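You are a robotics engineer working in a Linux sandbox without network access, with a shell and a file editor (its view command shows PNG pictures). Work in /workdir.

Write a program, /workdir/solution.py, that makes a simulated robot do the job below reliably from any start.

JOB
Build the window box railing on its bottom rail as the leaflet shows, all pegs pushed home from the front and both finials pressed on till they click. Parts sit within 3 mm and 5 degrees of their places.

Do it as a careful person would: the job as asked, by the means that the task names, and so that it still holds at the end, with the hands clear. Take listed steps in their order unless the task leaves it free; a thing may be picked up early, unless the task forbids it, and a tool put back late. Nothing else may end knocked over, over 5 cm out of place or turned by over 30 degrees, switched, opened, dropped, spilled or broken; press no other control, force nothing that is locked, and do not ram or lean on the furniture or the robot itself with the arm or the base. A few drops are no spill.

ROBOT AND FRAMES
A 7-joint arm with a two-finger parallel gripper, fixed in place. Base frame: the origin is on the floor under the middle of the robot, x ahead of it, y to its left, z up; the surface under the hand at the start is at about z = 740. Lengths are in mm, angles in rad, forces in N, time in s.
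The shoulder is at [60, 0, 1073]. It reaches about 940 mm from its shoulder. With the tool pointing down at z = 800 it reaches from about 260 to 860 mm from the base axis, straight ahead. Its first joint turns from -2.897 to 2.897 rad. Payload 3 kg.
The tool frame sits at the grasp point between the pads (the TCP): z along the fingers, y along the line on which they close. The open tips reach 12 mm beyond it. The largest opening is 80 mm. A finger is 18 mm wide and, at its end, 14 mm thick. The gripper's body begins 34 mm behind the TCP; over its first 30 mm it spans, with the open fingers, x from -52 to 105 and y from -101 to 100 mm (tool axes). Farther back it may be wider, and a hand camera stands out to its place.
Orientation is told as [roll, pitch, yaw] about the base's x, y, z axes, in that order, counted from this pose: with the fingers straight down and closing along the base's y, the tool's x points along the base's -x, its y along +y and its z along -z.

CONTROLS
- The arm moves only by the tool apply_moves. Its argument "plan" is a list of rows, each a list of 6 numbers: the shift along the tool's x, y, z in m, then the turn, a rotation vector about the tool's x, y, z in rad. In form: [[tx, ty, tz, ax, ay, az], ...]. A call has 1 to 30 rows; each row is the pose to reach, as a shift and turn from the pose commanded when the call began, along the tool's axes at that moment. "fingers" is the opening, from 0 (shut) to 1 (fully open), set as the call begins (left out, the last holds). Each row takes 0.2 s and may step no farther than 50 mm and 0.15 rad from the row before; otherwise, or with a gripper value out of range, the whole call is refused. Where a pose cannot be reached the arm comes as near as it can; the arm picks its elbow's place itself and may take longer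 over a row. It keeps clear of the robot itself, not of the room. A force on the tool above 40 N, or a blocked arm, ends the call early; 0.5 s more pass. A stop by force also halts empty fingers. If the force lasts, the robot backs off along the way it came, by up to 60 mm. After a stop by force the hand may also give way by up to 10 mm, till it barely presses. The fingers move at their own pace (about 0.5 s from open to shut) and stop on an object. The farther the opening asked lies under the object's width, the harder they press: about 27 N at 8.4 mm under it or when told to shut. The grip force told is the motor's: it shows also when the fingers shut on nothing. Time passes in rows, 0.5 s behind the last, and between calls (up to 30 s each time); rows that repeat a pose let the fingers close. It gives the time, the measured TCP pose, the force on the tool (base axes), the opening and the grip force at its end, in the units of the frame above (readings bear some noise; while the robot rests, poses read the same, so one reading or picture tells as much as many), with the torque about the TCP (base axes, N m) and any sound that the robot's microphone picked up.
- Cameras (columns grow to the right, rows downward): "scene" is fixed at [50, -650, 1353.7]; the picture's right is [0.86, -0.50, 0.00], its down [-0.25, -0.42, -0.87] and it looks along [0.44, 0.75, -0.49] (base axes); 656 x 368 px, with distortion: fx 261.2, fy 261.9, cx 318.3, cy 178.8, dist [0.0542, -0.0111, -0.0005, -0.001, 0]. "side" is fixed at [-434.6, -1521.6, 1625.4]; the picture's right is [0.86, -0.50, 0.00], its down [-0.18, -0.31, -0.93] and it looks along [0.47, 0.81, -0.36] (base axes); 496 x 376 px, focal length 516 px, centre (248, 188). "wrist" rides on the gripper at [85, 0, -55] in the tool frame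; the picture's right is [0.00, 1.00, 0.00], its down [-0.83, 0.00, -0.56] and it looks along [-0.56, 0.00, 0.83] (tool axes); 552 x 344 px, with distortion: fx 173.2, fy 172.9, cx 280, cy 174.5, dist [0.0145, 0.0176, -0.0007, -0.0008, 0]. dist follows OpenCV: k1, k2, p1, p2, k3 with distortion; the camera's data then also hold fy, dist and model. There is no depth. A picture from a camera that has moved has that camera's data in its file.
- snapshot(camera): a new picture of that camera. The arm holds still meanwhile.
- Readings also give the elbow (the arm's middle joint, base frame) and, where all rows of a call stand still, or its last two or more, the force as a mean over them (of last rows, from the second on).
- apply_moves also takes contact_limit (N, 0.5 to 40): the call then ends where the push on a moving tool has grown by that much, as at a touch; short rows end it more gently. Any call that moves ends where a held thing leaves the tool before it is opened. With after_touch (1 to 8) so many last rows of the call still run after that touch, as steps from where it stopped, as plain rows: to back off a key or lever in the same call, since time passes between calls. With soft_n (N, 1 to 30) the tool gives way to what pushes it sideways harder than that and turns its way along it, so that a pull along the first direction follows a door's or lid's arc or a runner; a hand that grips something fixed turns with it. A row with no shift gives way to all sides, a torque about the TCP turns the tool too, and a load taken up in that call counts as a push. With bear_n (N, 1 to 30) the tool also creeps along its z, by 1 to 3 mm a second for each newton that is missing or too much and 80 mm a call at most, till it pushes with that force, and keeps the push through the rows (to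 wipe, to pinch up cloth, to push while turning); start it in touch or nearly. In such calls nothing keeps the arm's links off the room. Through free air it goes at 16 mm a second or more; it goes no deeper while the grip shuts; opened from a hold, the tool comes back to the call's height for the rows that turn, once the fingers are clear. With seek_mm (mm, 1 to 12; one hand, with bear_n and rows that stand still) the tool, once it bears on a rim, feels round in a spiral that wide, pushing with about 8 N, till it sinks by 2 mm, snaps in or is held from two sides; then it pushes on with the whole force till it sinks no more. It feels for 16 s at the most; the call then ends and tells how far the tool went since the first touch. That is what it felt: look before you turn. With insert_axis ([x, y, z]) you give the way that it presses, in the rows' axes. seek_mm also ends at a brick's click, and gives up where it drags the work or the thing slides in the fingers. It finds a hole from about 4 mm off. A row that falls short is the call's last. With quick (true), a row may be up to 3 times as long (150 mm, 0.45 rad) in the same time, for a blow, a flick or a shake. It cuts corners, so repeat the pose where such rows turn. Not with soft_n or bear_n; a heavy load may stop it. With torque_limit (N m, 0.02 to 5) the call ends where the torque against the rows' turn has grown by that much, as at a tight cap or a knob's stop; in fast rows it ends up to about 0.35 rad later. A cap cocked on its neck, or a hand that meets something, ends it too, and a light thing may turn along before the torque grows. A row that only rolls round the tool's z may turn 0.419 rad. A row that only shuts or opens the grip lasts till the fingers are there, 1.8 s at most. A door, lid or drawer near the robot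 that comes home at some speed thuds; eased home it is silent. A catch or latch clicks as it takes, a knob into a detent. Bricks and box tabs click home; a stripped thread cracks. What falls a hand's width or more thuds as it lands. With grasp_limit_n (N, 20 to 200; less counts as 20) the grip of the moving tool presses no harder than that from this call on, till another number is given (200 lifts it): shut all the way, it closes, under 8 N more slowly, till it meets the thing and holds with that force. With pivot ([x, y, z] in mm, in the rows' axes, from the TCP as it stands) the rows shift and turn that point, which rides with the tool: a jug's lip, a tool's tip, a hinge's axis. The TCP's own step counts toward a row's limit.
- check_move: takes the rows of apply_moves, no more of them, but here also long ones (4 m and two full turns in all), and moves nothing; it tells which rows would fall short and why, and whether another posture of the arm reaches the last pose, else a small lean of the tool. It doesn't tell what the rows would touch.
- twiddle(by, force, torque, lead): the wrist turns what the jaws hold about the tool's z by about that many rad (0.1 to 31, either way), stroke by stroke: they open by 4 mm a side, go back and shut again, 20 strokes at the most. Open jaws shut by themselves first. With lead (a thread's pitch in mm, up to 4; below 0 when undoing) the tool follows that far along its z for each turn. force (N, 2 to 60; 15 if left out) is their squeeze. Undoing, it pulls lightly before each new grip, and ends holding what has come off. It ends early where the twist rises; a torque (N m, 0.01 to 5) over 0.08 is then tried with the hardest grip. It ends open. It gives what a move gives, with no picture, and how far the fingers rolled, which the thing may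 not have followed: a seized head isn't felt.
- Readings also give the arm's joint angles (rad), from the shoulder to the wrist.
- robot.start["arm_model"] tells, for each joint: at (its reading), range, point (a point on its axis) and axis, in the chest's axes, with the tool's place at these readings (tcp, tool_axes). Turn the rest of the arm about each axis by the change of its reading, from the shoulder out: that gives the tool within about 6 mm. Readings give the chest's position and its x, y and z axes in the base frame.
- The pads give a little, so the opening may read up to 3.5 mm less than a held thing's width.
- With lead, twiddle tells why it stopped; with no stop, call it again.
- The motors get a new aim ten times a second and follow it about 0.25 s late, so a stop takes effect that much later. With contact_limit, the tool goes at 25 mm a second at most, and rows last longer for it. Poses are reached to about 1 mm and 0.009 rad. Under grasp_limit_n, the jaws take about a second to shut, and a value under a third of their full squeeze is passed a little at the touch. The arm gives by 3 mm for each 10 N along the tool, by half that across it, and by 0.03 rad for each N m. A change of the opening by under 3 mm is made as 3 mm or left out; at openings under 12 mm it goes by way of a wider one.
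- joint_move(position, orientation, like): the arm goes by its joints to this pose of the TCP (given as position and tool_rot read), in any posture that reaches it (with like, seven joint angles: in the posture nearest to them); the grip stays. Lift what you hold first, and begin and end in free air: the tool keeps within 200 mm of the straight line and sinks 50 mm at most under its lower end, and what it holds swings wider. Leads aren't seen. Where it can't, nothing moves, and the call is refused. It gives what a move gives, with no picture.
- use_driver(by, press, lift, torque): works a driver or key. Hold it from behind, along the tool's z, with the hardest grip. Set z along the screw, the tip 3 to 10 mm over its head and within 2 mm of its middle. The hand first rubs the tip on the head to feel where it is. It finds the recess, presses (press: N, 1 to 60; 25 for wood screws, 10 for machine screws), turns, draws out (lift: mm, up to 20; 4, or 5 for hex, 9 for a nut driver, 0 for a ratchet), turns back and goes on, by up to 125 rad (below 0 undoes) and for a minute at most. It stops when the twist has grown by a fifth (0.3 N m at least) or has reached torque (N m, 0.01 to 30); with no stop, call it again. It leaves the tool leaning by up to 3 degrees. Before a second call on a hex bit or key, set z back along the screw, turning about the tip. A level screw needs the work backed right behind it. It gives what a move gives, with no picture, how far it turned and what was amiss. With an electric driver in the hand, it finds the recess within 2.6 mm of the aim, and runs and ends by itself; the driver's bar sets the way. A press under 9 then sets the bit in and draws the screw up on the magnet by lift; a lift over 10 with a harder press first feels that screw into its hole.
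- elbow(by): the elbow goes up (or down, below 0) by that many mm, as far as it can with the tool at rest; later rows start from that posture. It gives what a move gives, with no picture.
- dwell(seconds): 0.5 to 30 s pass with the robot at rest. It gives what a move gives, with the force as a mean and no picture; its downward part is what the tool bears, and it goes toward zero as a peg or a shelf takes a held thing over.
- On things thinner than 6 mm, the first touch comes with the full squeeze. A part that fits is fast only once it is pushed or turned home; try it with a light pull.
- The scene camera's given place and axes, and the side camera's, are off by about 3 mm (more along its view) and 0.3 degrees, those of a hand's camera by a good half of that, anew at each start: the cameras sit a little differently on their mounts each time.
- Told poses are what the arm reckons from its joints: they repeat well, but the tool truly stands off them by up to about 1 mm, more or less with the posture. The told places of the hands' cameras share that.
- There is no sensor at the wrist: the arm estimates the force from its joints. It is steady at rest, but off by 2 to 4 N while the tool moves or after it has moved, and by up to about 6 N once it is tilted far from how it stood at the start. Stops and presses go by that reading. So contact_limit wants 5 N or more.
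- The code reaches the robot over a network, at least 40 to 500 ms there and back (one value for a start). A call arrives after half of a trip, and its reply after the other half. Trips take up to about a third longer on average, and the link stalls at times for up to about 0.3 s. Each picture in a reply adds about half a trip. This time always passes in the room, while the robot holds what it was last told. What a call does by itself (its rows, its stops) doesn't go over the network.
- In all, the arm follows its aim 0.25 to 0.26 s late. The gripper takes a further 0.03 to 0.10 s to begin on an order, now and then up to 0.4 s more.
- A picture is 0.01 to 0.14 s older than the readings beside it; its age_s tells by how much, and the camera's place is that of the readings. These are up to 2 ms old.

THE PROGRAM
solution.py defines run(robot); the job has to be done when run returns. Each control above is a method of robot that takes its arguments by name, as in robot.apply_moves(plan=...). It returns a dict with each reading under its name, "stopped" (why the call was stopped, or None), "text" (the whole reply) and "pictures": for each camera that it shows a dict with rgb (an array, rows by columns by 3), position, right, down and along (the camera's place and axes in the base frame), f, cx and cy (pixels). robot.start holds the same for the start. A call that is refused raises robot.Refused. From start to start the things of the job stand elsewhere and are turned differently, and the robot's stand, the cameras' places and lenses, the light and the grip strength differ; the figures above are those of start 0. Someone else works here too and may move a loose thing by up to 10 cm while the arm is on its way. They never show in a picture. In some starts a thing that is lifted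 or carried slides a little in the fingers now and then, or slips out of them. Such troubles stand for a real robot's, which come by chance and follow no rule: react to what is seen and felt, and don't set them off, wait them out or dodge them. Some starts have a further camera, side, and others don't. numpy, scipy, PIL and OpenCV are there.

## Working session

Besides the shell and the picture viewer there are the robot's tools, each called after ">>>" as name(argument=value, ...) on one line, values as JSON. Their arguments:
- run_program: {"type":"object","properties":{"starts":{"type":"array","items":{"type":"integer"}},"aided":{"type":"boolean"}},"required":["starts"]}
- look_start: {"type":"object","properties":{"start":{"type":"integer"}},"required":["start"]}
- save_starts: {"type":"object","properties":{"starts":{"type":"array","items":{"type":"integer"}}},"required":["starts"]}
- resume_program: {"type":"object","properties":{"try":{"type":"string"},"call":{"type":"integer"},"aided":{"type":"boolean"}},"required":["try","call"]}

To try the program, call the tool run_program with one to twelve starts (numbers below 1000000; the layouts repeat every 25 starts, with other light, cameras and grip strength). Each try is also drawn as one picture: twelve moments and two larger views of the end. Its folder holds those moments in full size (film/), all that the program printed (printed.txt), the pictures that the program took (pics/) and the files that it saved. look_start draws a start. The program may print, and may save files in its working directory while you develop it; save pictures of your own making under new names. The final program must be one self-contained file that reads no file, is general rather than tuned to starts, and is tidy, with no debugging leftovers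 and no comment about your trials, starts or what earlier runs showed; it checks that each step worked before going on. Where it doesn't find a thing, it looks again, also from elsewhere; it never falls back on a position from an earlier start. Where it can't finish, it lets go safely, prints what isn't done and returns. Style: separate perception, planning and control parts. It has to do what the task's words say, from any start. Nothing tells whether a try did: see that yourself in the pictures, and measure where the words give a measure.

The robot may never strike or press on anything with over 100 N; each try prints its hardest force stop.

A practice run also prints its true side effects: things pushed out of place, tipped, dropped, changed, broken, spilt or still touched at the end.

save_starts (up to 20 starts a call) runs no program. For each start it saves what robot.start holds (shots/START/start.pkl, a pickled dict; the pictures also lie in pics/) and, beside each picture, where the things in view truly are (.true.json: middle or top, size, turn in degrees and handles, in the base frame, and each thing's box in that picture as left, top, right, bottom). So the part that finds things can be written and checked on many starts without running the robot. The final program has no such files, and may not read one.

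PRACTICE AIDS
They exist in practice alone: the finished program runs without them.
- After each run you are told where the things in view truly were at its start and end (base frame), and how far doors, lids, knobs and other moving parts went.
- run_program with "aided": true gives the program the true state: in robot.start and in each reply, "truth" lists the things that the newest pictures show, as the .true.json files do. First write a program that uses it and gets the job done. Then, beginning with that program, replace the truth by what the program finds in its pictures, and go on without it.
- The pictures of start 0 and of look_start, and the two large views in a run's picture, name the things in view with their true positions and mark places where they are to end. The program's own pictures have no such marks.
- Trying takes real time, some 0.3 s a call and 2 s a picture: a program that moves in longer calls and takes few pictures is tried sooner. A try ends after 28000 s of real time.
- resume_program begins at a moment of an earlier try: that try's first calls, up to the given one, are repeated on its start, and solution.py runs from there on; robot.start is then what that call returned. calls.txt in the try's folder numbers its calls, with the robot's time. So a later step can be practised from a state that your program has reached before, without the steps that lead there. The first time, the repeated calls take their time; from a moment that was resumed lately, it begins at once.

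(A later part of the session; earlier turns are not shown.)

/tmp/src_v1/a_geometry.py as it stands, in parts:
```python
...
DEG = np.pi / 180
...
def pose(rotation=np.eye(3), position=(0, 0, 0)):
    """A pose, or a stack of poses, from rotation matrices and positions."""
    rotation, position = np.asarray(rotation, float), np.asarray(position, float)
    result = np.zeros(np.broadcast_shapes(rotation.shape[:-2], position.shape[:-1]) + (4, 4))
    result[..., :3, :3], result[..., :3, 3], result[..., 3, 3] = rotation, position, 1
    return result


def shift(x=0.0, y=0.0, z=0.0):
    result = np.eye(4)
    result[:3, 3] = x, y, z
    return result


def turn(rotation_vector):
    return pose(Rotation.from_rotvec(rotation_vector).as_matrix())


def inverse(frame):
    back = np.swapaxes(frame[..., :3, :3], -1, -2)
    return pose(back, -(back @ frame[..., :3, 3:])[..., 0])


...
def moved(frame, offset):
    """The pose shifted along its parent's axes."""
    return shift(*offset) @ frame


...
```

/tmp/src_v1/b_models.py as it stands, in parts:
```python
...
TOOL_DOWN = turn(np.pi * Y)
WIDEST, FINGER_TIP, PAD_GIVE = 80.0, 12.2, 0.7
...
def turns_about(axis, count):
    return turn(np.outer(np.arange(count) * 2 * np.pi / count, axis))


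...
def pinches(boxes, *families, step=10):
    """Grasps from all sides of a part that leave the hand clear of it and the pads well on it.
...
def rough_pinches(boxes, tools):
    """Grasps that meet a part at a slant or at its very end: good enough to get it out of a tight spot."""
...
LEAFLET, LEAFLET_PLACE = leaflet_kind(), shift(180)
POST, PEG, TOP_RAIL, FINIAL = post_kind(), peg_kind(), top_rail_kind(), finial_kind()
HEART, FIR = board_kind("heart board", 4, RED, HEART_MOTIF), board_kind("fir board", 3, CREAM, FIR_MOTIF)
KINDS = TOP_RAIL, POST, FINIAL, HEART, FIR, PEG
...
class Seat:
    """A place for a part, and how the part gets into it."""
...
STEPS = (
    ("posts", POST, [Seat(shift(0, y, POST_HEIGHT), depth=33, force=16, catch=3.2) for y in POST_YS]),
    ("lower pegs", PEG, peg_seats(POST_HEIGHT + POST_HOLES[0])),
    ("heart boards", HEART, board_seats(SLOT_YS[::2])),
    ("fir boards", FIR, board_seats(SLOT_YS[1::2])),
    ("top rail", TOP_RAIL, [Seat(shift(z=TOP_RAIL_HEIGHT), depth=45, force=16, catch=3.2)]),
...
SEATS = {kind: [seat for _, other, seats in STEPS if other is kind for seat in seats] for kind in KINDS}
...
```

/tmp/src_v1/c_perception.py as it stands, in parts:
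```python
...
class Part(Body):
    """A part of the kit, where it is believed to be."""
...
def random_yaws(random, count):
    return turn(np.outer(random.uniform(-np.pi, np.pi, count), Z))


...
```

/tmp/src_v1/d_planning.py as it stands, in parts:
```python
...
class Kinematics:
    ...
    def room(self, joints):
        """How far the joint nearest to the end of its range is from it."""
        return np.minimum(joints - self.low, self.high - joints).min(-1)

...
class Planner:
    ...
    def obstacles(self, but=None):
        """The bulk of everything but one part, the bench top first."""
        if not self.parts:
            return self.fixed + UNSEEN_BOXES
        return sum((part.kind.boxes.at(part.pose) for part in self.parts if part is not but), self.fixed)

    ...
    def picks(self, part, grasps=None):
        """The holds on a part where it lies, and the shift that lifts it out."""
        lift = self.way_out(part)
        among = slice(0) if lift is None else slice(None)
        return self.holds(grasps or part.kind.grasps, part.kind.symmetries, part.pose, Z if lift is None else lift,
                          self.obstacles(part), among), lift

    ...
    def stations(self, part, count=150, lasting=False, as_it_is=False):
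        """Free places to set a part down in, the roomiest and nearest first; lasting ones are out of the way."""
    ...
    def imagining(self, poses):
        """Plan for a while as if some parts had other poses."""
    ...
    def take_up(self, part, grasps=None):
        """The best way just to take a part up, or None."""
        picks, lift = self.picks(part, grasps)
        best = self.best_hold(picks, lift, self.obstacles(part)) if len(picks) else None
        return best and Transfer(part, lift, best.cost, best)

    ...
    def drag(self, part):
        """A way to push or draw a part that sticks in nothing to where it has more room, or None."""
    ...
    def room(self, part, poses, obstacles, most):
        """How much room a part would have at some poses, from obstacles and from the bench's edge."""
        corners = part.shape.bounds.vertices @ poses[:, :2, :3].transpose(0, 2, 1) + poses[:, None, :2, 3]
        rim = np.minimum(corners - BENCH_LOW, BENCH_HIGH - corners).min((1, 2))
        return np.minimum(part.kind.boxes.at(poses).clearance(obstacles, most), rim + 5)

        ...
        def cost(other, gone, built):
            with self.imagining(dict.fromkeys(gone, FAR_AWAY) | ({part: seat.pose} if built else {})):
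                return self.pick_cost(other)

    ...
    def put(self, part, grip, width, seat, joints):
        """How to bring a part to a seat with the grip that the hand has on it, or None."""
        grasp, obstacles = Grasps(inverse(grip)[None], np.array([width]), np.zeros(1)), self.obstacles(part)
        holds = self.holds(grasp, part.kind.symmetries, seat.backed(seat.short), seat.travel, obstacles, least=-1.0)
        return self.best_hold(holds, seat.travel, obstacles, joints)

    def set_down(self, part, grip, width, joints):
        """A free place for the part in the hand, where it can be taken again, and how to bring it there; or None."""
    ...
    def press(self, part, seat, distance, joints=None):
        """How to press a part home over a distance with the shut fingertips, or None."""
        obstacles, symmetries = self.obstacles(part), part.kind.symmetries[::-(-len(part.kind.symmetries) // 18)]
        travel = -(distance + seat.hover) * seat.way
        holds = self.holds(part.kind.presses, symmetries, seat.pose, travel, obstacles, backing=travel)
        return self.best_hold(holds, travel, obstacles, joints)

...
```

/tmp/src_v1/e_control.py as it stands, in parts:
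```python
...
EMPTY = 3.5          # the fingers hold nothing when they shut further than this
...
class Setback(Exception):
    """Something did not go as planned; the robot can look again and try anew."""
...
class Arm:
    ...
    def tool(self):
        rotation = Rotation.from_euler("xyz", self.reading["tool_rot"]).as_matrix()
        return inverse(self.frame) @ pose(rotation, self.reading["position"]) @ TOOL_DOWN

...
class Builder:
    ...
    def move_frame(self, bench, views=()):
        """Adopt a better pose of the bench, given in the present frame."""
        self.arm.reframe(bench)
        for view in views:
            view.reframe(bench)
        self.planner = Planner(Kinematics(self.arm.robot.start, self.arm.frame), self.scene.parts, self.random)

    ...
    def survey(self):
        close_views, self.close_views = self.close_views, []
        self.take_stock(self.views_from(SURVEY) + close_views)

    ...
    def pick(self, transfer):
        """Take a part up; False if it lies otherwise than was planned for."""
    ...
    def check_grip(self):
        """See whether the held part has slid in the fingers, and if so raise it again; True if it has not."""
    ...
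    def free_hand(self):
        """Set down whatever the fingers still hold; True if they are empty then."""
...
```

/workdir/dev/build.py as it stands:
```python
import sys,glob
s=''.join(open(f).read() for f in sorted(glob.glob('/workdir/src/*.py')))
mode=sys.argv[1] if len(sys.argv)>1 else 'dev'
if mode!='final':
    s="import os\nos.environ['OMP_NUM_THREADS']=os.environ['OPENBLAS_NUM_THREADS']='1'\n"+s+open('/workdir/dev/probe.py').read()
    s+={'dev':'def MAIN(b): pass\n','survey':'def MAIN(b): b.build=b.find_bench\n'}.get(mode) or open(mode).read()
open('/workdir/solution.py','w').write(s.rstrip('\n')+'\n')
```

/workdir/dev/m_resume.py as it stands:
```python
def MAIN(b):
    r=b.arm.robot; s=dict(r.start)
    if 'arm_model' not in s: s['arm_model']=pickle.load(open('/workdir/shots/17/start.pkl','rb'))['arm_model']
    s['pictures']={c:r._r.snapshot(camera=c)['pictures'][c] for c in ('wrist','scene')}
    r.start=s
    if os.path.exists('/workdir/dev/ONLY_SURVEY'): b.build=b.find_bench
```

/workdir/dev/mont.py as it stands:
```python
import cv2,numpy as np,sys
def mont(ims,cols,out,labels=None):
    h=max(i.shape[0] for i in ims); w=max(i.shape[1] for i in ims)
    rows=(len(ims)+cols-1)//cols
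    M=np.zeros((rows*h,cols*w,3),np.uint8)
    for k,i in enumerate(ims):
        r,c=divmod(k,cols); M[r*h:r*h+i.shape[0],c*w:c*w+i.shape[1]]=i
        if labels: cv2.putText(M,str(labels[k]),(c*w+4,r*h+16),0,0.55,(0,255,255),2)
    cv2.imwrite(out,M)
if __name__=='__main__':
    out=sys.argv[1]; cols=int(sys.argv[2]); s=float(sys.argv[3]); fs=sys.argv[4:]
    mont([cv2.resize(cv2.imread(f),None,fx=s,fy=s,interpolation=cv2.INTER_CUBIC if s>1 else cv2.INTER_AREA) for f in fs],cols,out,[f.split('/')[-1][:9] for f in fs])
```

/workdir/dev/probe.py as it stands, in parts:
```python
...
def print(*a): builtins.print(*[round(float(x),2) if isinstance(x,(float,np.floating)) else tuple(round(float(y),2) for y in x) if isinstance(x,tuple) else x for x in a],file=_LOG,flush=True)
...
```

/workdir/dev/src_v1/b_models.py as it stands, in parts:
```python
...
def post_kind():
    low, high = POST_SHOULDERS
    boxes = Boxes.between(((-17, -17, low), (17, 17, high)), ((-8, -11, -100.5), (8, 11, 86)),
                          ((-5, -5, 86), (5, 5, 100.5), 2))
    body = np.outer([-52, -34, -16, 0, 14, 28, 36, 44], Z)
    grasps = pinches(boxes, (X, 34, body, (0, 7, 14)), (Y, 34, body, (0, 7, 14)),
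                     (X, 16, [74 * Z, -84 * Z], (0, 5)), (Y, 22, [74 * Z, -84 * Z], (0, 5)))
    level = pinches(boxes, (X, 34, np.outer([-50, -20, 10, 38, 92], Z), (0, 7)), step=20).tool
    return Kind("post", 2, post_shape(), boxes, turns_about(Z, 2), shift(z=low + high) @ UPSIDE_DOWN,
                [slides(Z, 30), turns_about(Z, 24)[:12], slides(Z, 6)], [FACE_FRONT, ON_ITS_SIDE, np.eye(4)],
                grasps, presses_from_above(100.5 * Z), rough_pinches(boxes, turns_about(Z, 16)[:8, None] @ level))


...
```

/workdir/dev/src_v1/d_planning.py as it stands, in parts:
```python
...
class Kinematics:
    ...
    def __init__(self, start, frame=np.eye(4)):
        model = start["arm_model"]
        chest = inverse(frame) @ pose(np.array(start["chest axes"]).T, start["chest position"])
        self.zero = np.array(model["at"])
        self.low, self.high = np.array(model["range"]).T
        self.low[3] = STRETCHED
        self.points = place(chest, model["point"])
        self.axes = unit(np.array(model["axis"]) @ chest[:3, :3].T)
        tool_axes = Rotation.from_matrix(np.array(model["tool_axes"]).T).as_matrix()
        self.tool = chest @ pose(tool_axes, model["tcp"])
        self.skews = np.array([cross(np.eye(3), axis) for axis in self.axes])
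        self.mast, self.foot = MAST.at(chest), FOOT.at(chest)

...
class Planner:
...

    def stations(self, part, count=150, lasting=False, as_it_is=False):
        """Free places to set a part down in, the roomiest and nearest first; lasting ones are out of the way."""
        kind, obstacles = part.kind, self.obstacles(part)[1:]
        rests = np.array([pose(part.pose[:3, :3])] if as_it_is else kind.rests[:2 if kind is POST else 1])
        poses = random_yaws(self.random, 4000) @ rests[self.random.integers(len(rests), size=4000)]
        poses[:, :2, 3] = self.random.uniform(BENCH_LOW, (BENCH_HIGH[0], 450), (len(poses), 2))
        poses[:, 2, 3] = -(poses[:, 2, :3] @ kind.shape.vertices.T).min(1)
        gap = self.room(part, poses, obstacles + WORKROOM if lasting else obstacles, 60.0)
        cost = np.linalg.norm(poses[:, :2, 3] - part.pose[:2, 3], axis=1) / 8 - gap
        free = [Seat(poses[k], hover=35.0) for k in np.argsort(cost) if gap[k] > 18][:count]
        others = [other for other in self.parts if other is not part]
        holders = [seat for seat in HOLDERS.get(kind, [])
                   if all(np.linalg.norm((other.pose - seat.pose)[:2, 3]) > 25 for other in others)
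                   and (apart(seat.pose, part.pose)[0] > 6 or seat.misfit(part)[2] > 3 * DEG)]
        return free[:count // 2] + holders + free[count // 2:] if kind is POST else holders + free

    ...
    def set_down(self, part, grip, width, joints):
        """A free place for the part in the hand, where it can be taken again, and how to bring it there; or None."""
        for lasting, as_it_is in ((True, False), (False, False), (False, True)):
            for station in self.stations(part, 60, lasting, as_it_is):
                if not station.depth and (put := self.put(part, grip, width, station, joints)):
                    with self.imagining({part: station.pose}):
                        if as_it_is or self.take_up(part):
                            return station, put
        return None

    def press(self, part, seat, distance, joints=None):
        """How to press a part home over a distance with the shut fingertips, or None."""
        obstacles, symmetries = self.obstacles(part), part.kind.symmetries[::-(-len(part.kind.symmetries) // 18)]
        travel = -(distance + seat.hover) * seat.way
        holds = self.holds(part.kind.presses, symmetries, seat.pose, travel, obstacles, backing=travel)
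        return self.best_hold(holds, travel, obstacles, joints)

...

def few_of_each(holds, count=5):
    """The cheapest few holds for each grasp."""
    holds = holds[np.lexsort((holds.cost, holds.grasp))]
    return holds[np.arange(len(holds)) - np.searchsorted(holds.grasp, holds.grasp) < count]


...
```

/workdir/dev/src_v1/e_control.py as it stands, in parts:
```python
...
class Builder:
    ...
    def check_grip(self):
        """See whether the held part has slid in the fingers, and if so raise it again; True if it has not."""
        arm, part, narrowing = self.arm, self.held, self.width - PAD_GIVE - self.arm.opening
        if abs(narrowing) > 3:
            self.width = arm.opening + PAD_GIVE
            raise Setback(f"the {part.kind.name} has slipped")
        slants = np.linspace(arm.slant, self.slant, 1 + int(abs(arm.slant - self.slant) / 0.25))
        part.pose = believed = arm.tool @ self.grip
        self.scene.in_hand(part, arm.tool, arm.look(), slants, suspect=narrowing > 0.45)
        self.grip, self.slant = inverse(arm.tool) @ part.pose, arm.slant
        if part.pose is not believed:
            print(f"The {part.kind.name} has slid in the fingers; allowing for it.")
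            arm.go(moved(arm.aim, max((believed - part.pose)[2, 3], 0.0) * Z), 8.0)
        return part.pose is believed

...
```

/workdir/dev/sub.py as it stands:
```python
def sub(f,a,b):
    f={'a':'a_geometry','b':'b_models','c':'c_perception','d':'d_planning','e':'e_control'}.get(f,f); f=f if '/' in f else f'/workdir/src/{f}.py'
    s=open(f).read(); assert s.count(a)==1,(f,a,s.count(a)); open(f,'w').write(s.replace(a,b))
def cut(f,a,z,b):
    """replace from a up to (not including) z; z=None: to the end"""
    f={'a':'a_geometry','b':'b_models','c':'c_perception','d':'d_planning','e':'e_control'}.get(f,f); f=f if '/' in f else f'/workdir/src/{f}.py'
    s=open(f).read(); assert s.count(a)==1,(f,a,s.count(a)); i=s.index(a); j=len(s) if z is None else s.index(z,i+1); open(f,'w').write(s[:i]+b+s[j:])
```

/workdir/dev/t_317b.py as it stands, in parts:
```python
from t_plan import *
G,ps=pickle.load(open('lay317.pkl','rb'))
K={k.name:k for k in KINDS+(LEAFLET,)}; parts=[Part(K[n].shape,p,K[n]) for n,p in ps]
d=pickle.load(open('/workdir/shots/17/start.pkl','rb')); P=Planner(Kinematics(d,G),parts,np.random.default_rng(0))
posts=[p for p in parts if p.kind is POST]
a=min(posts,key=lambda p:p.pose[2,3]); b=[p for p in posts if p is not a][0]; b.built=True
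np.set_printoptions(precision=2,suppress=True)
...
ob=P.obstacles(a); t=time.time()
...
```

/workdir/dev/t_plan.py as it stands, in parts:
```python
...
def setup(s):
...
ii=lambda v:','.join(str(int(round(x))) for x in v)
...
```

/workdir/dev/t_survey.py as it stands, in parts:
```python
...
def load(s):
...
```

```bash
cd /workdir; PYTHONPATH=dev python - <<'E'
from sub import *
sub('d','''    def stations(self, part, count=150, lasting=False, as_it_is=False):''','''    def stations(self, part, count=150, lasting=False):''')
sub('d','''        rests = np.array([pose(part.pose[:3, :3])] if as_it_is else kind.rests[:2 if kind is POST else 1])
''','''        rests = np.array(kind.rests[:2 if kind is POST else 1])
''')
cut('d','''        """A free place for the part in the hand, where it can be taken again''','''    def press(self, part, seat, distance''','''        """A free place for the part in the hand, where it can be taken again, and how to bring it there; or None.

        If the grip does not let it be laid flat, it is set down at the least tilt that will do.
        """
        for lasting, tilt in ((True, 0), (False, 0), (False, 20), (False, 35), (False, 50)):
            for station in (station for station in self.stations(part, 60, lasting) if not station.depth):
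                for spot in tilted(part, station, tilt * DEG) if tilt else [station]:
                    if put := self.put(part, grip, width, spot, joints):
                        with self.imagining({part: station.pose}):
                            if self.take_up(part):
                                return spot, put
        return None

''')
sub('d','''def few_of_each(''','''def tilted(part, station, angle):
    """A station with the part tilted by an angle to each of eight sides, its lowest corner on the bench."""
    frames = pose((turn(angle * turns_about(Z, 8)[:, :3, 0]) @ station.pose)[:, :3, :3], station.pose[:3, 3])
    frames[:, 2, 3] = -(frames[:, 2, :3] @ part.shape.vertices.T).min(1)
    return [Seat(frame, hover=station.hover) for frame in frames]


def few_of_each(''')
cut('e','''        if abs(narrowing) > 3:
''','''        slants = np.linspace(''','''        if arm.opening < EMPTY:
            raise Setback(f"the {part.kind.name} has slipped out")
''')
sub('e','''        if part.pose is not believed:
            print(''','''        if abs(narrowing) > 3:
            self.width = arm.opening + PAD_GIVE
            if part.pose is believed:
                raise Setback(f"the {part.kind.name} has shifted in the fingers")
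        if part.pose is not believed:
            print(''')
E
cat dev/lib.py | head -30; ls dev/S.py; cat dev/probe.py
```

```text
import glob,pickle,sys,types,numpy as np,cv2
sys.path.insert(0,'/workdir/dev')
from mont import mont
S=types.ModuleType('S'); sys.modules['S']=S
for f in sorted(glob.glob('/workdir/src/*.py')): exec(compile(open(f).read(),f,'exec'),S.__dict__)
np.set_printoptions(precision=2,suppress=True,linewidth=170)
def toolpose(r): return S.pose(S.Rotation.from_euler('xyz',r['tool_rot']).as_matrix()@np.diag([-1.,1,-1]),r['position'])
def overlay(view,bodies,s=3,only=None,crop=None):
    im=cv2.resize(view.rgb[:,:,::-1].astype(np.uint8),None,fx=s,fy=s,interpolation=cv2.INTER_CUBIC)
    for b in (only or bodies):
        e=S.visible_edges(view,b,bodies)
        for p,k in zip(e['pixels'],e['kind']): cv2.circle(im,tuple(np.int32(np.round((p+.5)*s-.5))),1,[(255,255,0),(255,0,255),(0,255,255)][k],-1)
    if crop is not None:
        c=np.int32((view.project(np.array(crop[0],float))[0]+.5)*s); w,h=crop[1:]
        im=cv2.getRectSubPix(im,(w,h),(float(np.clip(c[0],0,im.shape[1]-1)),float(np.clip(c[1],0,im.shape[0]-1))))
    return im[::-1,::-1].copy() if view.hand else im
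def hand(r):
    T=toolpose(r); w=r['gripper_width']; return [S.Body(S.HAND_BODY,T),S.Body(S.FINGER,T@S.shift(y=w/2)),S.Body(S.FINGER,T@S.HALF_TURN@S.shift(y=w/2))]


# ---- dev probe
import builtins,pickle,time,traceback,os
np.set_printoptions(precision=3,suppress=True,linewidth=250)
_LOG=open('log.txt','w'); _T0=time.time(); _N=[0,0]
def print(*a): builtins.print(*[round(float(x),2) if isinstance(x,(float,np.floating)) else tuple(round(float(y),2) for y in x) if isinstance(x,tuple) else x for x in a],file=_LOG,flush=True)
class _Proxy:
    def __init__(s,r): s._r=r; s.start=r.start; s.Refused=r.Refused
    def __getattr__(s,n):
        def f(**k):
            _N[0]+=1
            try: r=getattr(s._r,n)(**k)
            except s._r.Refused as e: print('  #',_N[0],n,'REFUSED',str(e)[:300],'FROM',s.b.arm.joints.tolist(),'TO',np.round(k.get('like',0),3).tolist()); raise
            if n=='snapshot':
                b=s.b; c=k['camera']; p=dict(r['pictures'][c]); cv2.imwrite(f's{_N[0]:04d}.jpg',p.pop('rgb')[:,:,::-1],[1,96,cv2.IMWRITE_JPEG_SAMPLING_FACTOR,cv2.IMWRITE_JPEG_SAMPLING_FACTOR_444])
                pickle.dump(dict(pic=p,cam=c,reading={a:v for a,v in b.arm.reading.items() if a!='pictures'},frame=b.arm.frame,mount=b.arm.mount,truth=r.get('truth'),parts=[(q.kind.name,q.pose,q.built,q is b.held) for q in b.scene.parts]),open(f's{_N[0]:04d}.pkl','wb'))
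                print('  #',_N[0],'snap')
            else:
                ex={a:v for a,v in r.items() if a not in('stopped','text','time','position','tool_rot','force','ft_torque','gripper_width','gripper_force','joint angles','elbow','chest position','chest axes','pictures','truth') and 'joints allow' not in a and 'stopped' not in a and 'mean' not in a}
                print('  #',_N[0],n[:5],r['time'],{a:(len(v) if a=='plan' else round(v,2)) for a,v in k.items() if a not in('position','orientation','like')},place(inverse(s.b.arm.frame),r['position']).round(1),'F',(np.array(r['force'])@s.b.arm.frame[:3,:3]).round(),'w',r['gripper_width'],('dq',np.abs(np.array(r['joint angles'])-k['like']).max().round(2)) [1] if 'like' in k else '',(r['stopped'] or '').replace('the force on the tool changed by as much as was asked; the commanded pose now lies on the ro','CONTACT')[:110].split('CONTACT')[0],(str(ex)[-110:]+' Q '+str(r['joint angles']) if 'reach' in str(ex) else ex) or '')
            return r
        return f
_upd=Scene.update
def _update(self,views):
    _upd(self,views); _N[1]+=1
    print('UPDATE',[(p.kind.name[:4],p.pose[:3,3].round().astype(int).tolist()) for p in self.parts if not p.built],'missing',[k.name for k in KINDS if self.missing(k)])
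    if _N[1]==1: pickle.dump((_P.b.arm.frame,[(p.kind.name,p.pose) for p in self.parts]),open('lay.pkl','wb'))
Scene.update=_update
def _wrap(cls,name,after=None,before=None):
    f=getattr(cls,name)
    def g(self,*a,**k):
        c=before(self,*a,**k) if before else None
        r=f(self,*a,**k)
        if after: after(self,r,c,*a,**k)
        return r
    setattr(cls,name,g)
_i=lambda v:np.round(v).astype(int).tolist()
_tw=lambda a,b:(to_twist(inverse(a)@b)*[1,1,1,57.3,57.3,57.3]).round(1)
_lk=lambda p,v,s:'%.2f %.2f %d'%likeness(p,v,s.bodies)
def _cf(s,r,c,p,v,*a,**k):
    t=_tw(c,p.pose); print('  confirm' if r and abs(t[:3]).max()<2.5 else 'CONFIRM',p.kind.name,r,t,_lk(p,v,s))
_wrap(Scene,'confirm',_cf,lambda s,p,*a,**k:p.pose)
_wrap(Scene,'in_hand',lambda s,r,c,p,T,v,*a,**k:print('  grip' if p.pose is c else 'GRIP SHIFT',_tw(np.eye(4),inverse(T)@p.pose@inverse(c)@T),_lk(p,[v],s)),lambda s,p,*a,**k:p.pose)
_wrap(Planner,'next_move',lambda s,r,c,*a:print('move',type(r).__name__,*([r.part.kind.name,_i(r.part.pose[:3,3]),_i(r.stroke) if isinstance(r,Drag) else r.seat and _i(r.seat.pose[:3,3]),r.cost,'t',_P.b.arm.reading['time']] if r else [])))
_wrap(Builder,'insert',lambda s,r,c,*a:print('  inserted' if _N[0]-c<9 else 'INSERTED',r,'calls',_N[0]-c),lambda *a:_N[0])
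_wrap(Builder,'press',lambda s,r,c,p,seat,f:print('  pressed',seat.misfit(p),seat in s.pressed))
_wrap(Builder,'inspect',lambda s,*a:print('inspected',[(p.kind.name[:3],)+tuple(np.round(np.multiply(seat.misfit(p),[1,1,57.3]),1).tolist()) for seat,p in s.filled.items() if np.abs(np.multiply(seat.misfit(p),[1,1,20])).max()>1.2],len(s.filled)))
_wrap(Builder,'follow',lambda s,r,c,*a:None if r else print('FOLLOW False #',_N[0]))
_cal=calibrate
def calibrate(*a):
    r=_cal(*a); print('bench',r[2],to_twist(r[1])); return r
def _sb(self,m): Exception.__init__(self,m); print('SETBACK',m[:150],'#',_N[0])
Setback.__init__=_sb
_B=Builder; _run=run
def Builder(robot):
    _P.b=_B(_P); MAIN(_P.b); return _P.b
def run(robot):
    global _P
    _P=_Proxy(robot)
    try: _run(_P)
    except Exception: print(traceback.format_exc()); builtins.print(traceback.format_exc()[-300:])
    print('END',round(time.time()-_T0),'cpu',round(time.process_time()),'t',_P.b.arm.reading['time'])ls: cannot access 'dev/S.py': No such file or directory
```

```bash
cd /workdir/dev; cat >> t_317b.py <<'E'
boxes=POST.boxes
t=time.time()
level = pinches(boxes, (X, 34, np.outer([-100,-92,-84,-74,-60,-50,-35, -20,-5, 10,24, 38,50,62,72,82,92,100], Z), (0,4, 7,10,14)), step=10).tool
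R=rough_pinches(boxes, turns_about(Z, 16)[:8, None] @ level); print(len(R),len(POST.rough),time.time()-t)
h=P.picks(a,R)[0]; print(len(h))
for k in np.argsort(h.cost)[:12]:
    g=inverse(a.pose)@h.tool[k]; print(g[:3,3],'z',g[:3,2],'y',g[:3,1],h.width[k],h.cost[k].round(2),'tilt',tilt(h.tool[k]))
x=P.take_up(a,R); print(x and x.cost)
# set_down with a spigot grip
a.pose=shift(45,-89,160); grip=inverse(shift(z=102)@TOOL_DOWN); t=time.time()
r=P.set_down(a,grip,10.,np.array(d['joint angles'])); print(r and (r[0].pose,tilt(r[1].tool)),time.time()-t)
E
python t_317b.py
```

```text
[[  -0.01   -0.96   -0.27   65.56]
 [   0.01    0.27   -0.96 -173.68]
 [   1.     -0.01    0.     17.02]
 [   0.      0.      0.      1.  ]] [ -0.14 199.75 130.09] [array([[  1.  ,  -0.  ,   0.  , 201.94],
       [  0.  ,   1.  ,  -0.  ,  -2.27],
       [ -0.  ,   0.  ,   1.  ,  -0.  ],
       [  0.  ,   0.  ,   0.  ,   1.  ]])]
gaps [(0, np.float64(-0.3)), (1, np.float64(12.0)), (2, np.float64(0.4)), (6, np.float64(3.6)), (23, np.float64(-3.0)), (24, np.float64(4.0))] way_out [ 0.  0. 40.] picks 0 rough 0
   NoneType None 1
11535 512 4.774577379226685
14
[12.93 -5.36 82.  ] z [-0.92  0.38 -0.  ] y [0.38 0.92 0.  ] 25.0 0.33 tilt 21
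[12.93 -5.36 82.  ] z [-0.92  0.38  0.  ] y [-0.38 -0.92 -0.  ] 25.0 0.33 tilt 21
[ 9.24 -3.83 82.  ] z [-0.92  0.38  0.  ] y [-0.38 -0.92 -0.  ] 27.0 0.4 tilt 21
[ 9.24 -3.83 82.  ] z [-0.92  0.38 -0.  ] y [0.38 0.92 0.  ] 27.0 0.4 tilt 21
[12.74 -5.28 79.57] z [-0.91  0.38  0.17] y [-0.38 -0.92 -0.  ] 25.0 0.79 tilt 23
[14.  0. 82.] z [-1.  0.  0.] y [-0. -1. -0.] 23.0 1.12 tilt 0
[14.  0. 82.] z [-1.  0. -0.] y [0. 1. 0.] 23.0 1.12 tilt 0
[12.15  5.03 86.79] z [-0.87 -0.36 -0.34] y [ 0.38 -0.92 -0.  ] 25.0 1.19 tilt 30
[12.15  5.03 86.79] z [-0.87 -0.36 -0.34] y [-0.38  0.92  0.  ] 25.0 1.19 tilt 30
[ 8.68  3.6  85.42] z [-0.87 -0.36 -0.34] y [ 0.38 -0.92 -0.  ] 27.0 1.46 tilt 30
[ 8.68  3.6  85.42] z [-0.87 -0.36 -0.34] y [-0.38  0.92  0.  ] 27.0 1.46 tilt 30
[12.93 -5.36 72.  ] z [-0.92  0.38 -0.  ] y [0.38 0.92 0.  ] 25.0 1.63 tilt 21
0.3326542633765072
(array([[   0.  ,   -0.99,    0.12, -229.24],
       [   0.34,   -0.11,   -0.93,   21.31],
       [   0.94,    0.04,    0.34,   40.74],
       [   0.  ,    0.  ,    0.  ,    1.  ]]), 70) 1.2977428436279297
```

```bash
cd /workdir/dev; cat > t_mc.py <<'E'
from t_plan import *
# where can a dropped part be recovered?  usage: t_mc.py layout kind nbuilt count
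s,kn,nb,N=int(sys.argv[1]),sys.argv[2],int(sys.argv[3]),int(sys.argv[4])
parts,P,q=setup(s); kind={k.name.split()[0]:k for k in KINDS}[kn]
seats=[(k,x) for _,k,ss in STEPS for x in ss]
for k,x in seats[:nb]:
    p=next(p for p in parts if p.kind is k and not p.built); p.pose=x.pose; p.built=True
a=next(p for p in parts if p.kind is kind and not p.built); target=next(x for k,x in seats[nb:] if k is kind)
r=np.random.default_rng(5); ob=P.obstacles(a)[1:]
rests=np.array(kind.rests[:2] if kind in(POST,FINIAL) else kind.rests[:1])
poses=random_yaws(r,40000)@rests[r.integers(len(rests),size=40000)]
poses[:,:2,3]=target.pose[:2,3]+r.normal(0,80 if kind in (POST,HEART,FIR) else 60,(40000,2)); poses[:,2,3]=-(poses[:,2,:3]@kind.shape.vertices.T).min(1)
poses=poses[P.room(a,poses,ob,10.)>0][:N]
if kind is POST:
    level = pinches(kind.boxes, (X, 34, np.outer(eval(os.environ.get('ZS','[-92,-50,-20,10,38,82,92]')), Z), eval(os.environ.get('DS','(0,7,12)'))), step=20).tool
    R=rough_pinches(kind.boxes, turns_about(Z, 16)[:8, None] @ level)
C=Counter(); t=time.time()
for T in poses:
    a.pose=T
    w='pick' if P.take_up(a) else 'rough' if kind.rough and P.take_up(a,kind.rough) else 'drag' if P.drag(a) else 'NONE'
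    if w in('drag','NONE') and kind is POST and P.take_up(a,R): w+='+R'
    C[w]+=1
    ax=T[:3,np.ptp(kind.shape.vertices,axis=0).argmax()]
    if w[0]=='N': print('  ',w,ii(T[:3,3]),int(np.degrees(np.arctan2(ax[1],ax[0]))),flush=True)
print(s,kn,nb,dict(C),round(time.time()-t))
E
(python t_mc.py 317 post 1 80 2>&1 || true) | tail -3; sed -i 's#open(f./workdir/shots/{s}/start.pkl.#open(f"/workdir/shots/{s%25}/start.pkl"#' t_plan.py; (python t_mc.py 317 post 1 80 & python t_mc.py 0 post 0 80; wait)
```

```text
    d=pickle.load(open(f'/workdir/shots/{s}/start.pkl','rb')); return parts,Planner(Kinematics(d,G),parts,np.random.default_rng(0)),np.array(d['joint angles'])
                  ~~~~^^^^^^^^^^^^^^^^^^^^^^^^^^^^^^^^^^^^^^
FileNotFoundError: [Errno 2] No such file or directory: '/workdir/shots/317/start.pkl'
   NONE -70,-170,17 -66
   NONE 124,382,17 140
   NONE -86,140,17 92
   NONE -70,-161,17 -63
317 post 1 {'pick': 69, 'NONE': 2, 'rough': 3, 'drag': 5, 'drag+R': 1} 16
   NONE 195,289,17 -46
   NONE 120,368,17 -55
   NONE 196,354,17 -56
   NONE -84,140,17 -100
   NONE 164,352,17 -87
   NONE 156,389,17 -152
   NONE 231,349,17 -63
   NONE 76,330,17 98
   NONE 75,100,17 88
   NONE -75,116,17 108
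   NONE 77,93,17 90
   NONE 196,278,17 -164
   NONE 79,335,17 95
   NONE -69,158,17 69
   NONE 82,284,17 -96
0 post 0 {'pick': 26, 'drag': 35, 'NONE': 17, 'drag+R': 2} 203
```

```bash
cd /workdir; PYTHONPATH=dev python - <<'E'
from sub import *
sub('b','''np.outer([-50, -20, 10, 38, 92], Z), (0, 7)), step=20).tool''','''np.outer([-92, -50, -20, 10, 38, 82, 92], Z), (0, 7, 12)), step=20).tool''')
E
cd dev; head -12 t_317b.py > t_317c.py; cat >> t_317c.py <<'E'
print(len(POST.rough)); 
if x: g=inverse(a.pose)@x.pick.tool; print(g[:3,3],g[:3,2],x.pick.width,tilt(x.pick.tool))
E
python t_317c.py | tail -4; cat lg.sh; rm -f ONLY_SURVEY; cd ..; python dev/build.py dev/m_resume.py
```

```text
gaps [(0, np.float64(-0.3)), (1, np.float64(12.0)), (2, np.float64(0.4)), (6, np.float64(3.6)), (23, np.float64(-3.0)), (24, np.float64(4.0))] way_out [ 0.  0. 40.] picks 0 rough 1
   Transfer 1.5900794929473694 1
1318
[10.92 -4.52 79.92] [-0.91  0.38  0.17] 27.0 23
#!/bin/bash
# brief log: only notable lines
for r in "$@"; do echo "== $r"; grep -v '^  ' /workdir/runs/$r/log.txt | awk '/^move/{m=$0; next} {if(m!=""){print m; m=""} print}' | cut -c1-${W:-170} | sed 's/^UPDATE.*missing/UPDATE missing/' ; done
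```

>>> resume_program(try="023_start317", call=142)

```text
start 317: the program ran to its end; ended at 977 s after 495 calls; force stops 3, the hardest at 45 N; side effects: none; picture: runs/029_start317/film.png
truly, at the start (base frame, mm): heart board middle [601.0, 85.0, 824.0], turned -135.0 degrees; fir board middle [651.0, 134.0, 824.0], turned -135.0 degrees; heart board middle [693.0, 92.0, 824.0], turned -135.0 degrees; fir board middle [643.0, 43.0, 824.0], turned -135.0 degrees; heart board middle [728.0, -42.0, 824.0], turned -135.0 degrees; fir board middle [686.0, 0.0, 824.0], turned -135.0 degrees; heart board middle [735.0, 50.0, 824.0], turned -135.0 degrees; railing post middle [392.0, -539.0, 757.0], turned -174.0 degrees; peg middle [252.0, -388.0, 760.0], turned -135.0 degrees; peg middle [227.0, -413.0, 760.0], turned -135.0 degrees; railing post middle [462.0, -326.0, 841.0], turned -10.0 degrees; peg middle [201.0, -439.0, 760.0], turned -135.0 degrees; peg middle [176.0, -464.0, 760.0], turned -135.0 degrees; top rail middle [385.0, -124.0, 767.0], turned -135.0 degrees; finial middle [171.0, -327.0, 764.0], turned -144.0 degrees; finial middle [106.0, -308.0, 764.0], turned -152.0 degrees
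truly, at the end (base frame, mm): heart board middle [387.0, -342.0, 858.0], turned -135.0 degrees; fir board middle [495.0, -233.0, 858.0], turned -135.0 degrees; heart board middle [459.0, -270.0, 858.0], turned -135.0 degrees; fir board middle [423.0, -306.0, 858.0], turned -135.0 degrees; heart board middle [603.0, -125.0, 858.0], turned -135.0 degrees; fir board middle [567.0, -161.0, 858.0], turned -135.0 degrees; heart board middle [531.0, -197.0, 858.0], turned -135.0 degrees; railing post middle [636.0, -92.0, 870.0], turned 45.0 degrees; peg middle [347.0, -369.0, 939.0], turned -135.0 degrees; peg middle [630.0, -86.0, 940.0], turned -135.0 degrees; railing post middle [354.0, -375.0, 870.0], turned -135.0 degrees; peg middle [347.0, -368.0, 784.0], turned -135.0 degrees; peg middle [629.0, -85.0, 784.0], turned -134.0 degrees; top rail middle [495.0, -234.0, 941.0], turned -135.0 degrees; finial middle [636.0, -92.0, 980.0], turned -106.0 degrees; finial middle [354.0, -375.0, 980.0], turned -115.0 degrees
```

```bash
cd /workdir; bash dev/lg.sh 029_start317 | head -20; grep -n "40 N\|force on" runs/029_start317/log.txt | cut -c1-200 | head; python dev/build.py dev
```

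```text
== 029_start317
bench 0.77 [-0.257 -0.057  1.724 -0.002 -0.001 -0.002]
UPDATE [('leaf', [202, -2, 0]), ('hear', [30, 300, 84]), ('fir ', [-30, 300, 84]), ('fir ', [-90, 300, 84]), ('hear', [-150, 300, 84]), ('fir ', [-150, 370, 84]), ('hear'
move Transfer post [66, -174, 17] None 1.57 t 256.8
GRIP SHIFT [ 2.5 -0.6 15.2  0.1 -0.3  0.3] 0.84 0.40 31538
The post has slid in the fingers; allowing for it.
FOLLOW False # 47
move Transfer post [-234, 56, 17] [0, -200, 130] 1.78 t 324.0
CONFIRM post False [0. 0. 0. 0. 0. 0.] 0.48 0.18 10080
SETBACK the post is not where it was # 67
At the posts, the post is not where it was; trying anew.
UPDATE [('hear', [31, 300, 83]), ('fir ', [-30, 300, 84]), ('fir ', [-90, 300, 84]), ('hear', [-150, 300, 84]), ('fir ', [-150, 370, 84]), ('hear', [-90, 370, 84]), ('hea
move Transfer peg [-63, -389, 21] [-10, 200, 45] 2.31 t 429.8
SETBACK a move was refused: it found no way there; nothing moved # 147
FOLLOW False # 147
move Transfer peg [-63, -353, 21] [-10, -200, 45] 1.94 t 498.7
FOLLOW False # 172
move Transfer heart board [-30, 370, 84] [0, 51, 118] 0.41 t 619.1
GRIP SHIFT [ 0.   0.1 23.   0.2 -0.  -0. ] 1.00 0.73 1875
The heart board has slid in the fingers; allowing for it.
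195:  # 166 apply 494.9 {'plan': 9, 'contact_limit': 38} [-54.4 197.1  47.9] F [-16.  -2.   5.] w 0.0  stopped in row 9: the force on the tool passed its limit at 41 N (the readings are from after the
237:  # 199 apply 552.7 {'plan': 9, 'contact_limit': 38} [ -51.8 -192.6   52.1] F [-15.   1.   4.] w 0.0  stopped in row 9: the force on the tool passed its limit at 45 N (the readings are from after 
471:  # 380 apply 815.7 {'plan': 1, 'fingers': 0.0} [ -83.8 -320.    25.6] F [0. 0. 0.] w 15.1  stopped in row 1: the force on the tool passed its limit at 40 N (the readings are from after the stop);
```

>>> run_program(starts=[317])

```text
start 317: the program ran to its end; ended at 715 s after 467 calls; force stops 2, the hardest at 41 N; side effects: none; picture: runs/030_start317/film.png
truly, at the start (base frame, mm): heart board middle [601.0, 85.0, 824.0], turned -135.0 degrees; fir board middle [651.0, 134.0, 824.0], turned -135.0 degrees; heart board middle [693.0, 92.0, 824.0], turned -135.0 degrees; fir board middle [643.0, 43.0, 824.0], turned -135.0 degrees; heart board middle [728.0, -42.0, 824.0], turned -135.0 degrees; fir board middle [686.0, 0.0, 824.0], turned -135.0 degrees; heart board middle [735.0, 50.0, 824.0], turned -135.0 degrees; railing post middle [392.0, -539.0, 757.0], turned -174.0 degrees; peg middle [252.0, -388.0, 760.0], turned -135.0 degrees; peg middle [227.0, -413.0, 760.0], turned -135.0 degrees; railing post middle [462.0, -326.0, 841.0], turned -10.0 degrees; peg middle [201.0, -439.0, 760.0], turned -135.0 degrees; peg middle [176.0, -464.0, 760.0], turned -135.0 degrees; top rail middle [385.0, -124.0, 767.0], turned -135.0 degrees; finial middle [171.0, -327.0, 764.0], turned -144.0 degrees; finial middle [106.0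, -308.0, 764.0], turned -152.0 degrees
truly, at the end (base frame, mm): heart board middle [387.0, -341.0, 858.0], turned -135.0 degrees; fir board middle [495.0, -233.0, 858.0], turned -135.0 degrees; heart board middle [459.0, -269.0, 858.0], turned -135.0 degrees; fir board middle [423.0, -306.0, 858.0], turned -135.0 degrees; heart board middle [603.0, -125.0, 858.0], turned -135.0 degrees; fir board middle [567.0, -161.0, 858.0], turned -135.0 degrees; heart board middle [531.0, -197.0, 858.0], turned -135.0 degrees; railing post middle [354.0, -375.0, 870.0], turned 45.0 degrees; peg middle [347.0, -369.0, 939.0], turned -135.0 degrees; peg middle [630.0, -85.0, 939.0], turned -135.0 degrees; railing post middle [637.0, -92.0, 870.0], turned 45.0 degrees; peg middle [347.0, -368.0, 784.0], turned -135.0 degrees; peg middle [629.0, -85.0, 784.0], turned -134.0 degrees; top rail middle [495.0, -234.0, 941.0], turned -135.0 degrees; finial middle [637.0, -92.0, 980.0], turned -95.0 degrees; finial middle [354.0, -375.0, 980.0], turned -125.0 degrees
```

```bash
cd /workdir; W=120 bash dev/lg.sh 030_start317 | grep -v "^move Transfer \(heart\|fir\|peg\|fin\)"; sed -n '/# 38 /,/# 62 /p' runs/030_start317/log.txt | cut -c1-170; echo; sed -n '/# 372 /,/# 388 /p' runs/029_start317/log.txt | cut -c1-230
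```

```text
== 030_start317
bench 0.78 [-0.153  0.283  1.194 -0.002 -0.002 -0.002]
UPDATE [('leaf', [200, -3, 0]), ('hear', [30, 300, 83]), ('fir ', [-30, 300, 84]), ('fir ', [-90, 300, 84]), ('hear', [-
inspected [('hea', -0.7, 1.5, 2.6), ('hea', -1.3, 0.1, 2.5), ('hea', -1.3, 0.3, 1.2), ('fir', -1.2, 0.7, 0.3), ('fir', -
The railing is built.
END 593 cpu 115 t 715.2
  # 38 apply 65.3 {'plan': 3} [ 31.1 -97.  199.7] F [-2.  0.  1.] w 35.9   
  # 39 apply 67.7 {'plan': 9, 'contact_limit': 8.0} [ 33.1 -95.  173.3] F [-2. -0.  1.] w 35.9   
  # 40 apply 68.6 {'plan': 1, 'fingers': 0.0} [ 33.2 -95.1 173.5] F [-1.  0.  1.] w 22.1   
  # 41 apply 70.4 {'plan': 6} [ 33.4 -94.6 213.5] F [-1.  0. -1.] w 22.1   
  # 42 snap
  grip [ 0. -0.  0.  0.  0.  0.] 0.91 0.55 7245
  # 43 apply 72.0 {'plan': 2} [ 32.6 -94.7 268.9] F [-0.  1. -2.] w 22.1   
  # 44 joint 73.4 {} [ -0.8 201.  258.6] F [-1. -0. -2.] w 22.1 0.0  
  # 45 apply 74.2 {'plan': 1, 'contact_limit': 12.0} [ -0.1 199.8 258.1] F [-1.  1. -3.] w 22.1   
  # 46 snap
  grip [ 0. -0.  0. -0. -0.  0.] 0.95 0.75 7255
  # 47 apply 75.3 {'plan': 1} [ -0.1 199.8 258.1] F [-1.  1. -3.] w 22.1   
  # 48 apply 80.2 {'plan': 20, 'contact_limit': 8.0} [  0.4 200.2 203.1] F [-1.  0.  0.] w 22.1  stopped in row 20:  
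  inserted 0.0 calls 2
  # 49 apply 81.2 {'plan': 1, 'fingers': 0.46} [  0.4 200.3 203.1] F [-1.  1.  0.] w 36.9   
  # 50 apply 82.9 {'plan': 6} [ -0.3 200.2 252.8] F [-2.  1. -1.] w 36.9   
  # 51 snap
  confirm post True [ 0.9  0.1 -0.6  0.   0.2  0.2] 0.99 0.85 3324
move Transfer post [143, -289, 17] [181, -302, 17] 4.65 t 82.9
  # 52 apply 86.8 {'plan': 1, 'fingers': 0.6} [ -0.1 200.3 252.7] F [-2.  1. -1.] w 48.1   
  # 53 apply 87.8 {'plan': 1} [ 16.3 200.9 270.2] F [-2.  0. -1.] w 48.1   
  # 54 joint 89.7 {} [ 85.8  94.8 258.7] F [-2.  1. -0.] w 48.1 0.02  
  # 55 joint 91.4 {} [121.9 -22.5 272.1] F [-1.  1.  0.] w 48.1 0.03  
  # 56 joint 93.3 {} [ 116.4 -131.2  262.2] F [-3.  2.  1.] w 48.1 0.04  
  # 57 joint 95.3 {} [ 150.5 -253.9  256.8] F [-1.  0.  1.] w 48.1 0.04  
  # 58 joint 97.0 {} [ 182.4 -325.4  240.2] F [-1.  1. -1.] w 48.1 0.01  
  # 59 apply 99.9 {'plan': 8} [ 176.4 -318.5   72.9] F [-2.  0.  1.] w 48.1   
  # 60 snap
  confirm post True [ 0.4 -0.  -0.3 -0.  -0.   1.6] 0.91 0.76 7055
  # 61 apply 101.1 {'plan': 2} [ 174.1 -314.2   49.4] F [-1.  1. -0.] w 48.1   
  # 62 apply 103.5 {'plan': 9, 'contact_limit': 8.0} [ 170.3 -311.8   24.2] F [0. 0. 1.] w 48.1   

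  # 372 apply 803.9 {'plan': 1} [-17.   35.7 265.5] F [-1.  0.  0.] w 22.9   {'stops so far': '2, the hardest at 45 N'}
  # 373 joint 805.6 {} [ -86.2 -189.5  248.3] F [-0. -2.  0.] w 22.9 0.03  {'stops so far': '2, the hardest at 45 N'}
  # 374 joint 807.7 {} [ -83.7 -335.   225.5] F [ 1. -1. -0.] w 22.9 0.02  {'stops so far': '2, the hardest at 45 N'}
  # 375 apply 809.7 {'plan': 7} [ -82.9 -335.7   73.1] F [0. 2. 0.] w 22.9   {'stops so far': '2, the hardest at 45 N'}
  # 376 snap
  confirm peg True [-0.6  0.2 -0.4 -0.   0.4  0.6] 1.00 0.95 794
  # 377 apply 811.0 {'plan': 3} [ -83.9 -326.7   51. ] F [ 1. -1.  2.] w 22.9   {'stops so far': '2, the hardest at 45 N'}
  # 378 apply 811.8 {'plan': 1} [ -84.  -327.9   49.9] F [ 1. -0.  1.] w 22.9   {'stops so far': '2, the hardest at 45 N'}
  # 379 apply 814.9 {'plan': 9, 'contact_limit': 8.0} [ -84.1 -320.4   25.7] F [-0.  1.  2.] w 22.9   {'stops so far': '2, the hardest at 45 N'}
  # 380 apply 815.7 {'plan': 1, 'fingers': 0.0} [ -83.8 -320.    25.6] F [0. 0. 0.] w 15.1  stopped in row 1: the force on the tool passed its limit at 40 N (the readings are from after the stop); the c {'stops so far': '3, the ha
  # 381 apply 817.4 {'plan': 6} [ -84.3 -319.7   65.8] F [0. 1. 0.] w 15.1   {'stops so far': '3, the hardest at 45 N'}
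  # 382 snap
  grip [-0.  0.  0. -0.  0. -0.] 0.95 0.56 1268
  # 383 joint 819.9 {} [-114.7 -182.2   90.8] F [0. 1. 1.] w 15.1 0.04  {'stops so far': '3, the hardest at 45 N'}
  # 384 joint 821.8 {} [-196.7   82.8   73.9] F [ 1. -0.  1.] w 15.1 0.05  {'stops so far': '3, the hardest at 45 N'}
  # 385 joint 824.3 {} [-96.7 198.6 222.2] F [-0. -0.  0.] w 15.1 0.05  {'stops so far': '3, the hardest at 45 N'}
  # 386 apply 825.9 {'plan': 5, 'contact_limit': 12.0} [-79.5 199.2 205.6] F [-2.  2.  1.] w 15.1   {'stops so far': '3, the hardest at 45 N'}
  # 387 snap
  grip [-0.  0.  0.  0. -0. -0.] 1.00 0.68 1273
  # 388 apply 826.9 {'plan': 1} [-79.7 199.2 205.7] F [-2.  2.  1.] w 15.1   {'stops so far': '3, the hardest at 45 N'}
```

```bash
cd /workdir; cat > dev/m_spigot.py <<'E'
def MAIN(b):
    r=b.arm.robot; s=dict(r.start)
    if 'arm_model' not in s: s['arm_model']=pickle.load(open('/workdir/shots/17/start.pkl','rb'))['arm_model']
    r.start=s
    def restore():
        d=pickle.load(open('/workdir/runs/030_start317/s0037.pkl','rb'))
        K={k.name:k for k in KINDS+(LEAFLET,)}
        b.scene.parts[:]=[Part(K[n].shape,p,K[n]) for n,p,_,_ in d['parts']]
        b.move_frame(d['frame']); b.arm.mount=d['mount']; b.arm.aim=b.arm.tool
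        part=max((p for p in b.scene.parts if p.kind is POST),key=lambda p:p.pose[2,3])
        b.held,b.grip,b.width,b.slant=part,inverse(b.arm.tool)@moved(part.pose,40*Z),16.0,b.arm.slant
        print('grip',b.grip,b.arm.opening)
        try:
            b.check_grip()
            if os.path.exists('/workdir/dev/SET_DOWN'): b.set_down()
            else: b.put(SEATS[POST][0],b.arm.joints)
        except Setback as e:
            print('free',b.free_hand()); b.survey()
    b.find_bench=restore
    seats=b.open_seats
    b.open_seats=lambda:[x for x in seats() if x[1] is POST]
    b.inspect=lambda:None
E
ls runs/030_start317/s003*.pkl; python dev/build.py dev/m_spigot.py
```

```text
runs/030_start317/s0033.pkl
runs/030_start317/s0037.pkl
```

>>> resume_program(try="023_start317", call=41)

```text
start 317: the program ran to its end; ended at 181 s after 69 calls; force stops 0; side effects: none; picture: runs/031_start317/film.png
truly, at the start (base frame, mm): heart board middle [601.0, 85.0, 824.0], turned -135.0 degrees; fir board middle [651.0, 134.0, 824.0], turned -135.0 degrees; heart board middle [693.0, 92.0, 824.0], turned -135.0 degrees; fir board middle [643.0, 43.0, 824.0], turned -135.0 degrees; heart board middle [728.0, -42.0, 824.0], turned -135.0 degrees; fir board middle [686.0, 0.0, 824.0], turned -135.0 degrees; heart board middle [735.0, 50.0, 824.0], turned -135.0 degrees; railing post middle [392.0, -539.0, 757.0], turned -174.0 degrees; peg middle [252.0, -388.0, 760.0], turned -135.0 degrees; peg middle [227.0, -413.0, 760.0], turned -135.0 degrees; railing post middle [462.0, -326.0, 841.0], turned -10.0 degrees; peg middle [201.0, -439.0, 760.0], turned -135.0 degrees; peg middle [176.0, -464.0, 760.0], turned -135.0 degrees; top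 rail middle [385.0, -124.0, 767.0], turned -135.0 degrees; finial middle [171.0, -327.0, 764.0], turned -144.0 degrees; finial middle [106.0, -308.0, 764.0], turned -152.0 degrees
truly, at the end (base frame, mm): heart board middle [601.0, 85.0, 824.0], turned -135.0 degrees; fir board middle [651.0, 134.0, 824.0], turned -135.0 degrees; heart board middle [693.0, 92.0, 824.0], turned -135.0 degrees; fir board middle [643.0, 43.0, 824.0], turned -135.0 degrees; heart board middle [728.0, -42.0, 824.0], turned -135.0 degrees; fir board middle [686.0, 0.0, 824.0], turned -135.0 degrees; heart board middle [735.0, 50.0, 824.0], turned -135.0 degrees; railing post middle [354.0, -374.0, 869.0], turned 45.0 degrees; peg middle [252.0, -388.0, 760.0], turned -135.0 degrees; peg middle [227.0, -413.0, 760.0], turned -135.0 degrees; railing post middle [637.0, -92.0, 869.0], turned 46.0 degrees; peg middle [201.0, -439.0, 760.0], turned -135.0 degrees; peg middle [176.0, -464.0, 760.0], turned -135.0 degrees; top rail middle [385.0, -124.0, 767.0], turned -135.0 degrees; finial middle [171.0, -327.0, 764.0], turned -144.0 degrees; finial middle [106.0, -308.0, 764.0], turned -152.0 degrees
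```

```bash
cd /workdir; head -24 runs/031_start317/log.txt | cut -c1-150; touch dev/SET_DOWN
```

```text
grip [[-1.    -0.008  0.005 -0.787]
 [-0.008  1.    -0.001  0.974]
 [-0.005 -0.001 -1.    74.213]
 [ 0.     0.     0.     1.   ]] 9.1
  # 1 snap
GRIP SHIFT [-1.1 -1.3 25.9  0.3 -0.4  0. ] 0.92 0.70 4342
The post has slid in the fingers; allowing for it.
  # 2 apply 78.6 {'plan': 4} [ 32.8 -94.8 240. ] F [-2.  0. -2.] w 9.1   
  # 3 apply 79.7 {'plan': 2} [ 32.4 -95.1 296.7] F [ 1.  1. -2.] w 9.1   
  # 4 joint 81.1 {} [ -1.8 202.7 284.5] F [ 0. -1. -1.] w 9.1 0.05  
  # 5 apply 81.8 {'plan': 1, 'contact_limit': 12.0} [ -1.4 200.1 284.5] F [-1.  1. -0.] w 9.1   
  # 6 snap
  grip [-0. -0.  0.  0.  0.  0.] 0.83 0.71 4319
  # 7 apply 83.0 {'plan': 1} [ -1.5 200.  284.6] F [-1.  1.  0.] w 9.1   
  # 8 apply 88.0 {'plan': 20, 'contact_limit': 8.0} [ -0.8 199.9 231.5] F [-2.  1. -0.] w 9.1  stopped in row 20:  
  # 9 apply 89.4 {'plan': 2, 'contact_limit': 8.0} [ -0.6 199.9 231.5] F [-2.  1. -0.] w 9.1  stopped in row 2:  
  # 10 apply 90.3 {'plan': 2, 'contact_limit': 16} [ -0.9 200.6 231.5] F [-2.  0.  9.] w 9.1   
  inserted 1.81 calls 4
  # 11 apply 91.7 {'plan': 1, 'fingers': 0.3} [ -1.1 200.4 231.4] F [-2.  1. -1.] w 24.2   
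  # 12 apply 93.3 {'plan': 5} [ -0.8 200.2 276.6] F [-3.  2.  0.] w 24.2   
  # 13 snap
  confirm post True [ 0.  -0.1 -1.  -0.1 -0.1  0.9] 0.99 0.88 2411
move Transfer post [143, -289, 17] [192, -322, 17] 3.88 t 93.3
  # 14 apply 97.3 {'plan': 1, 'fingers': 0.6} [ -0.6 200.2 276.9] F [-2.  2.  0.] w 48.1   
```

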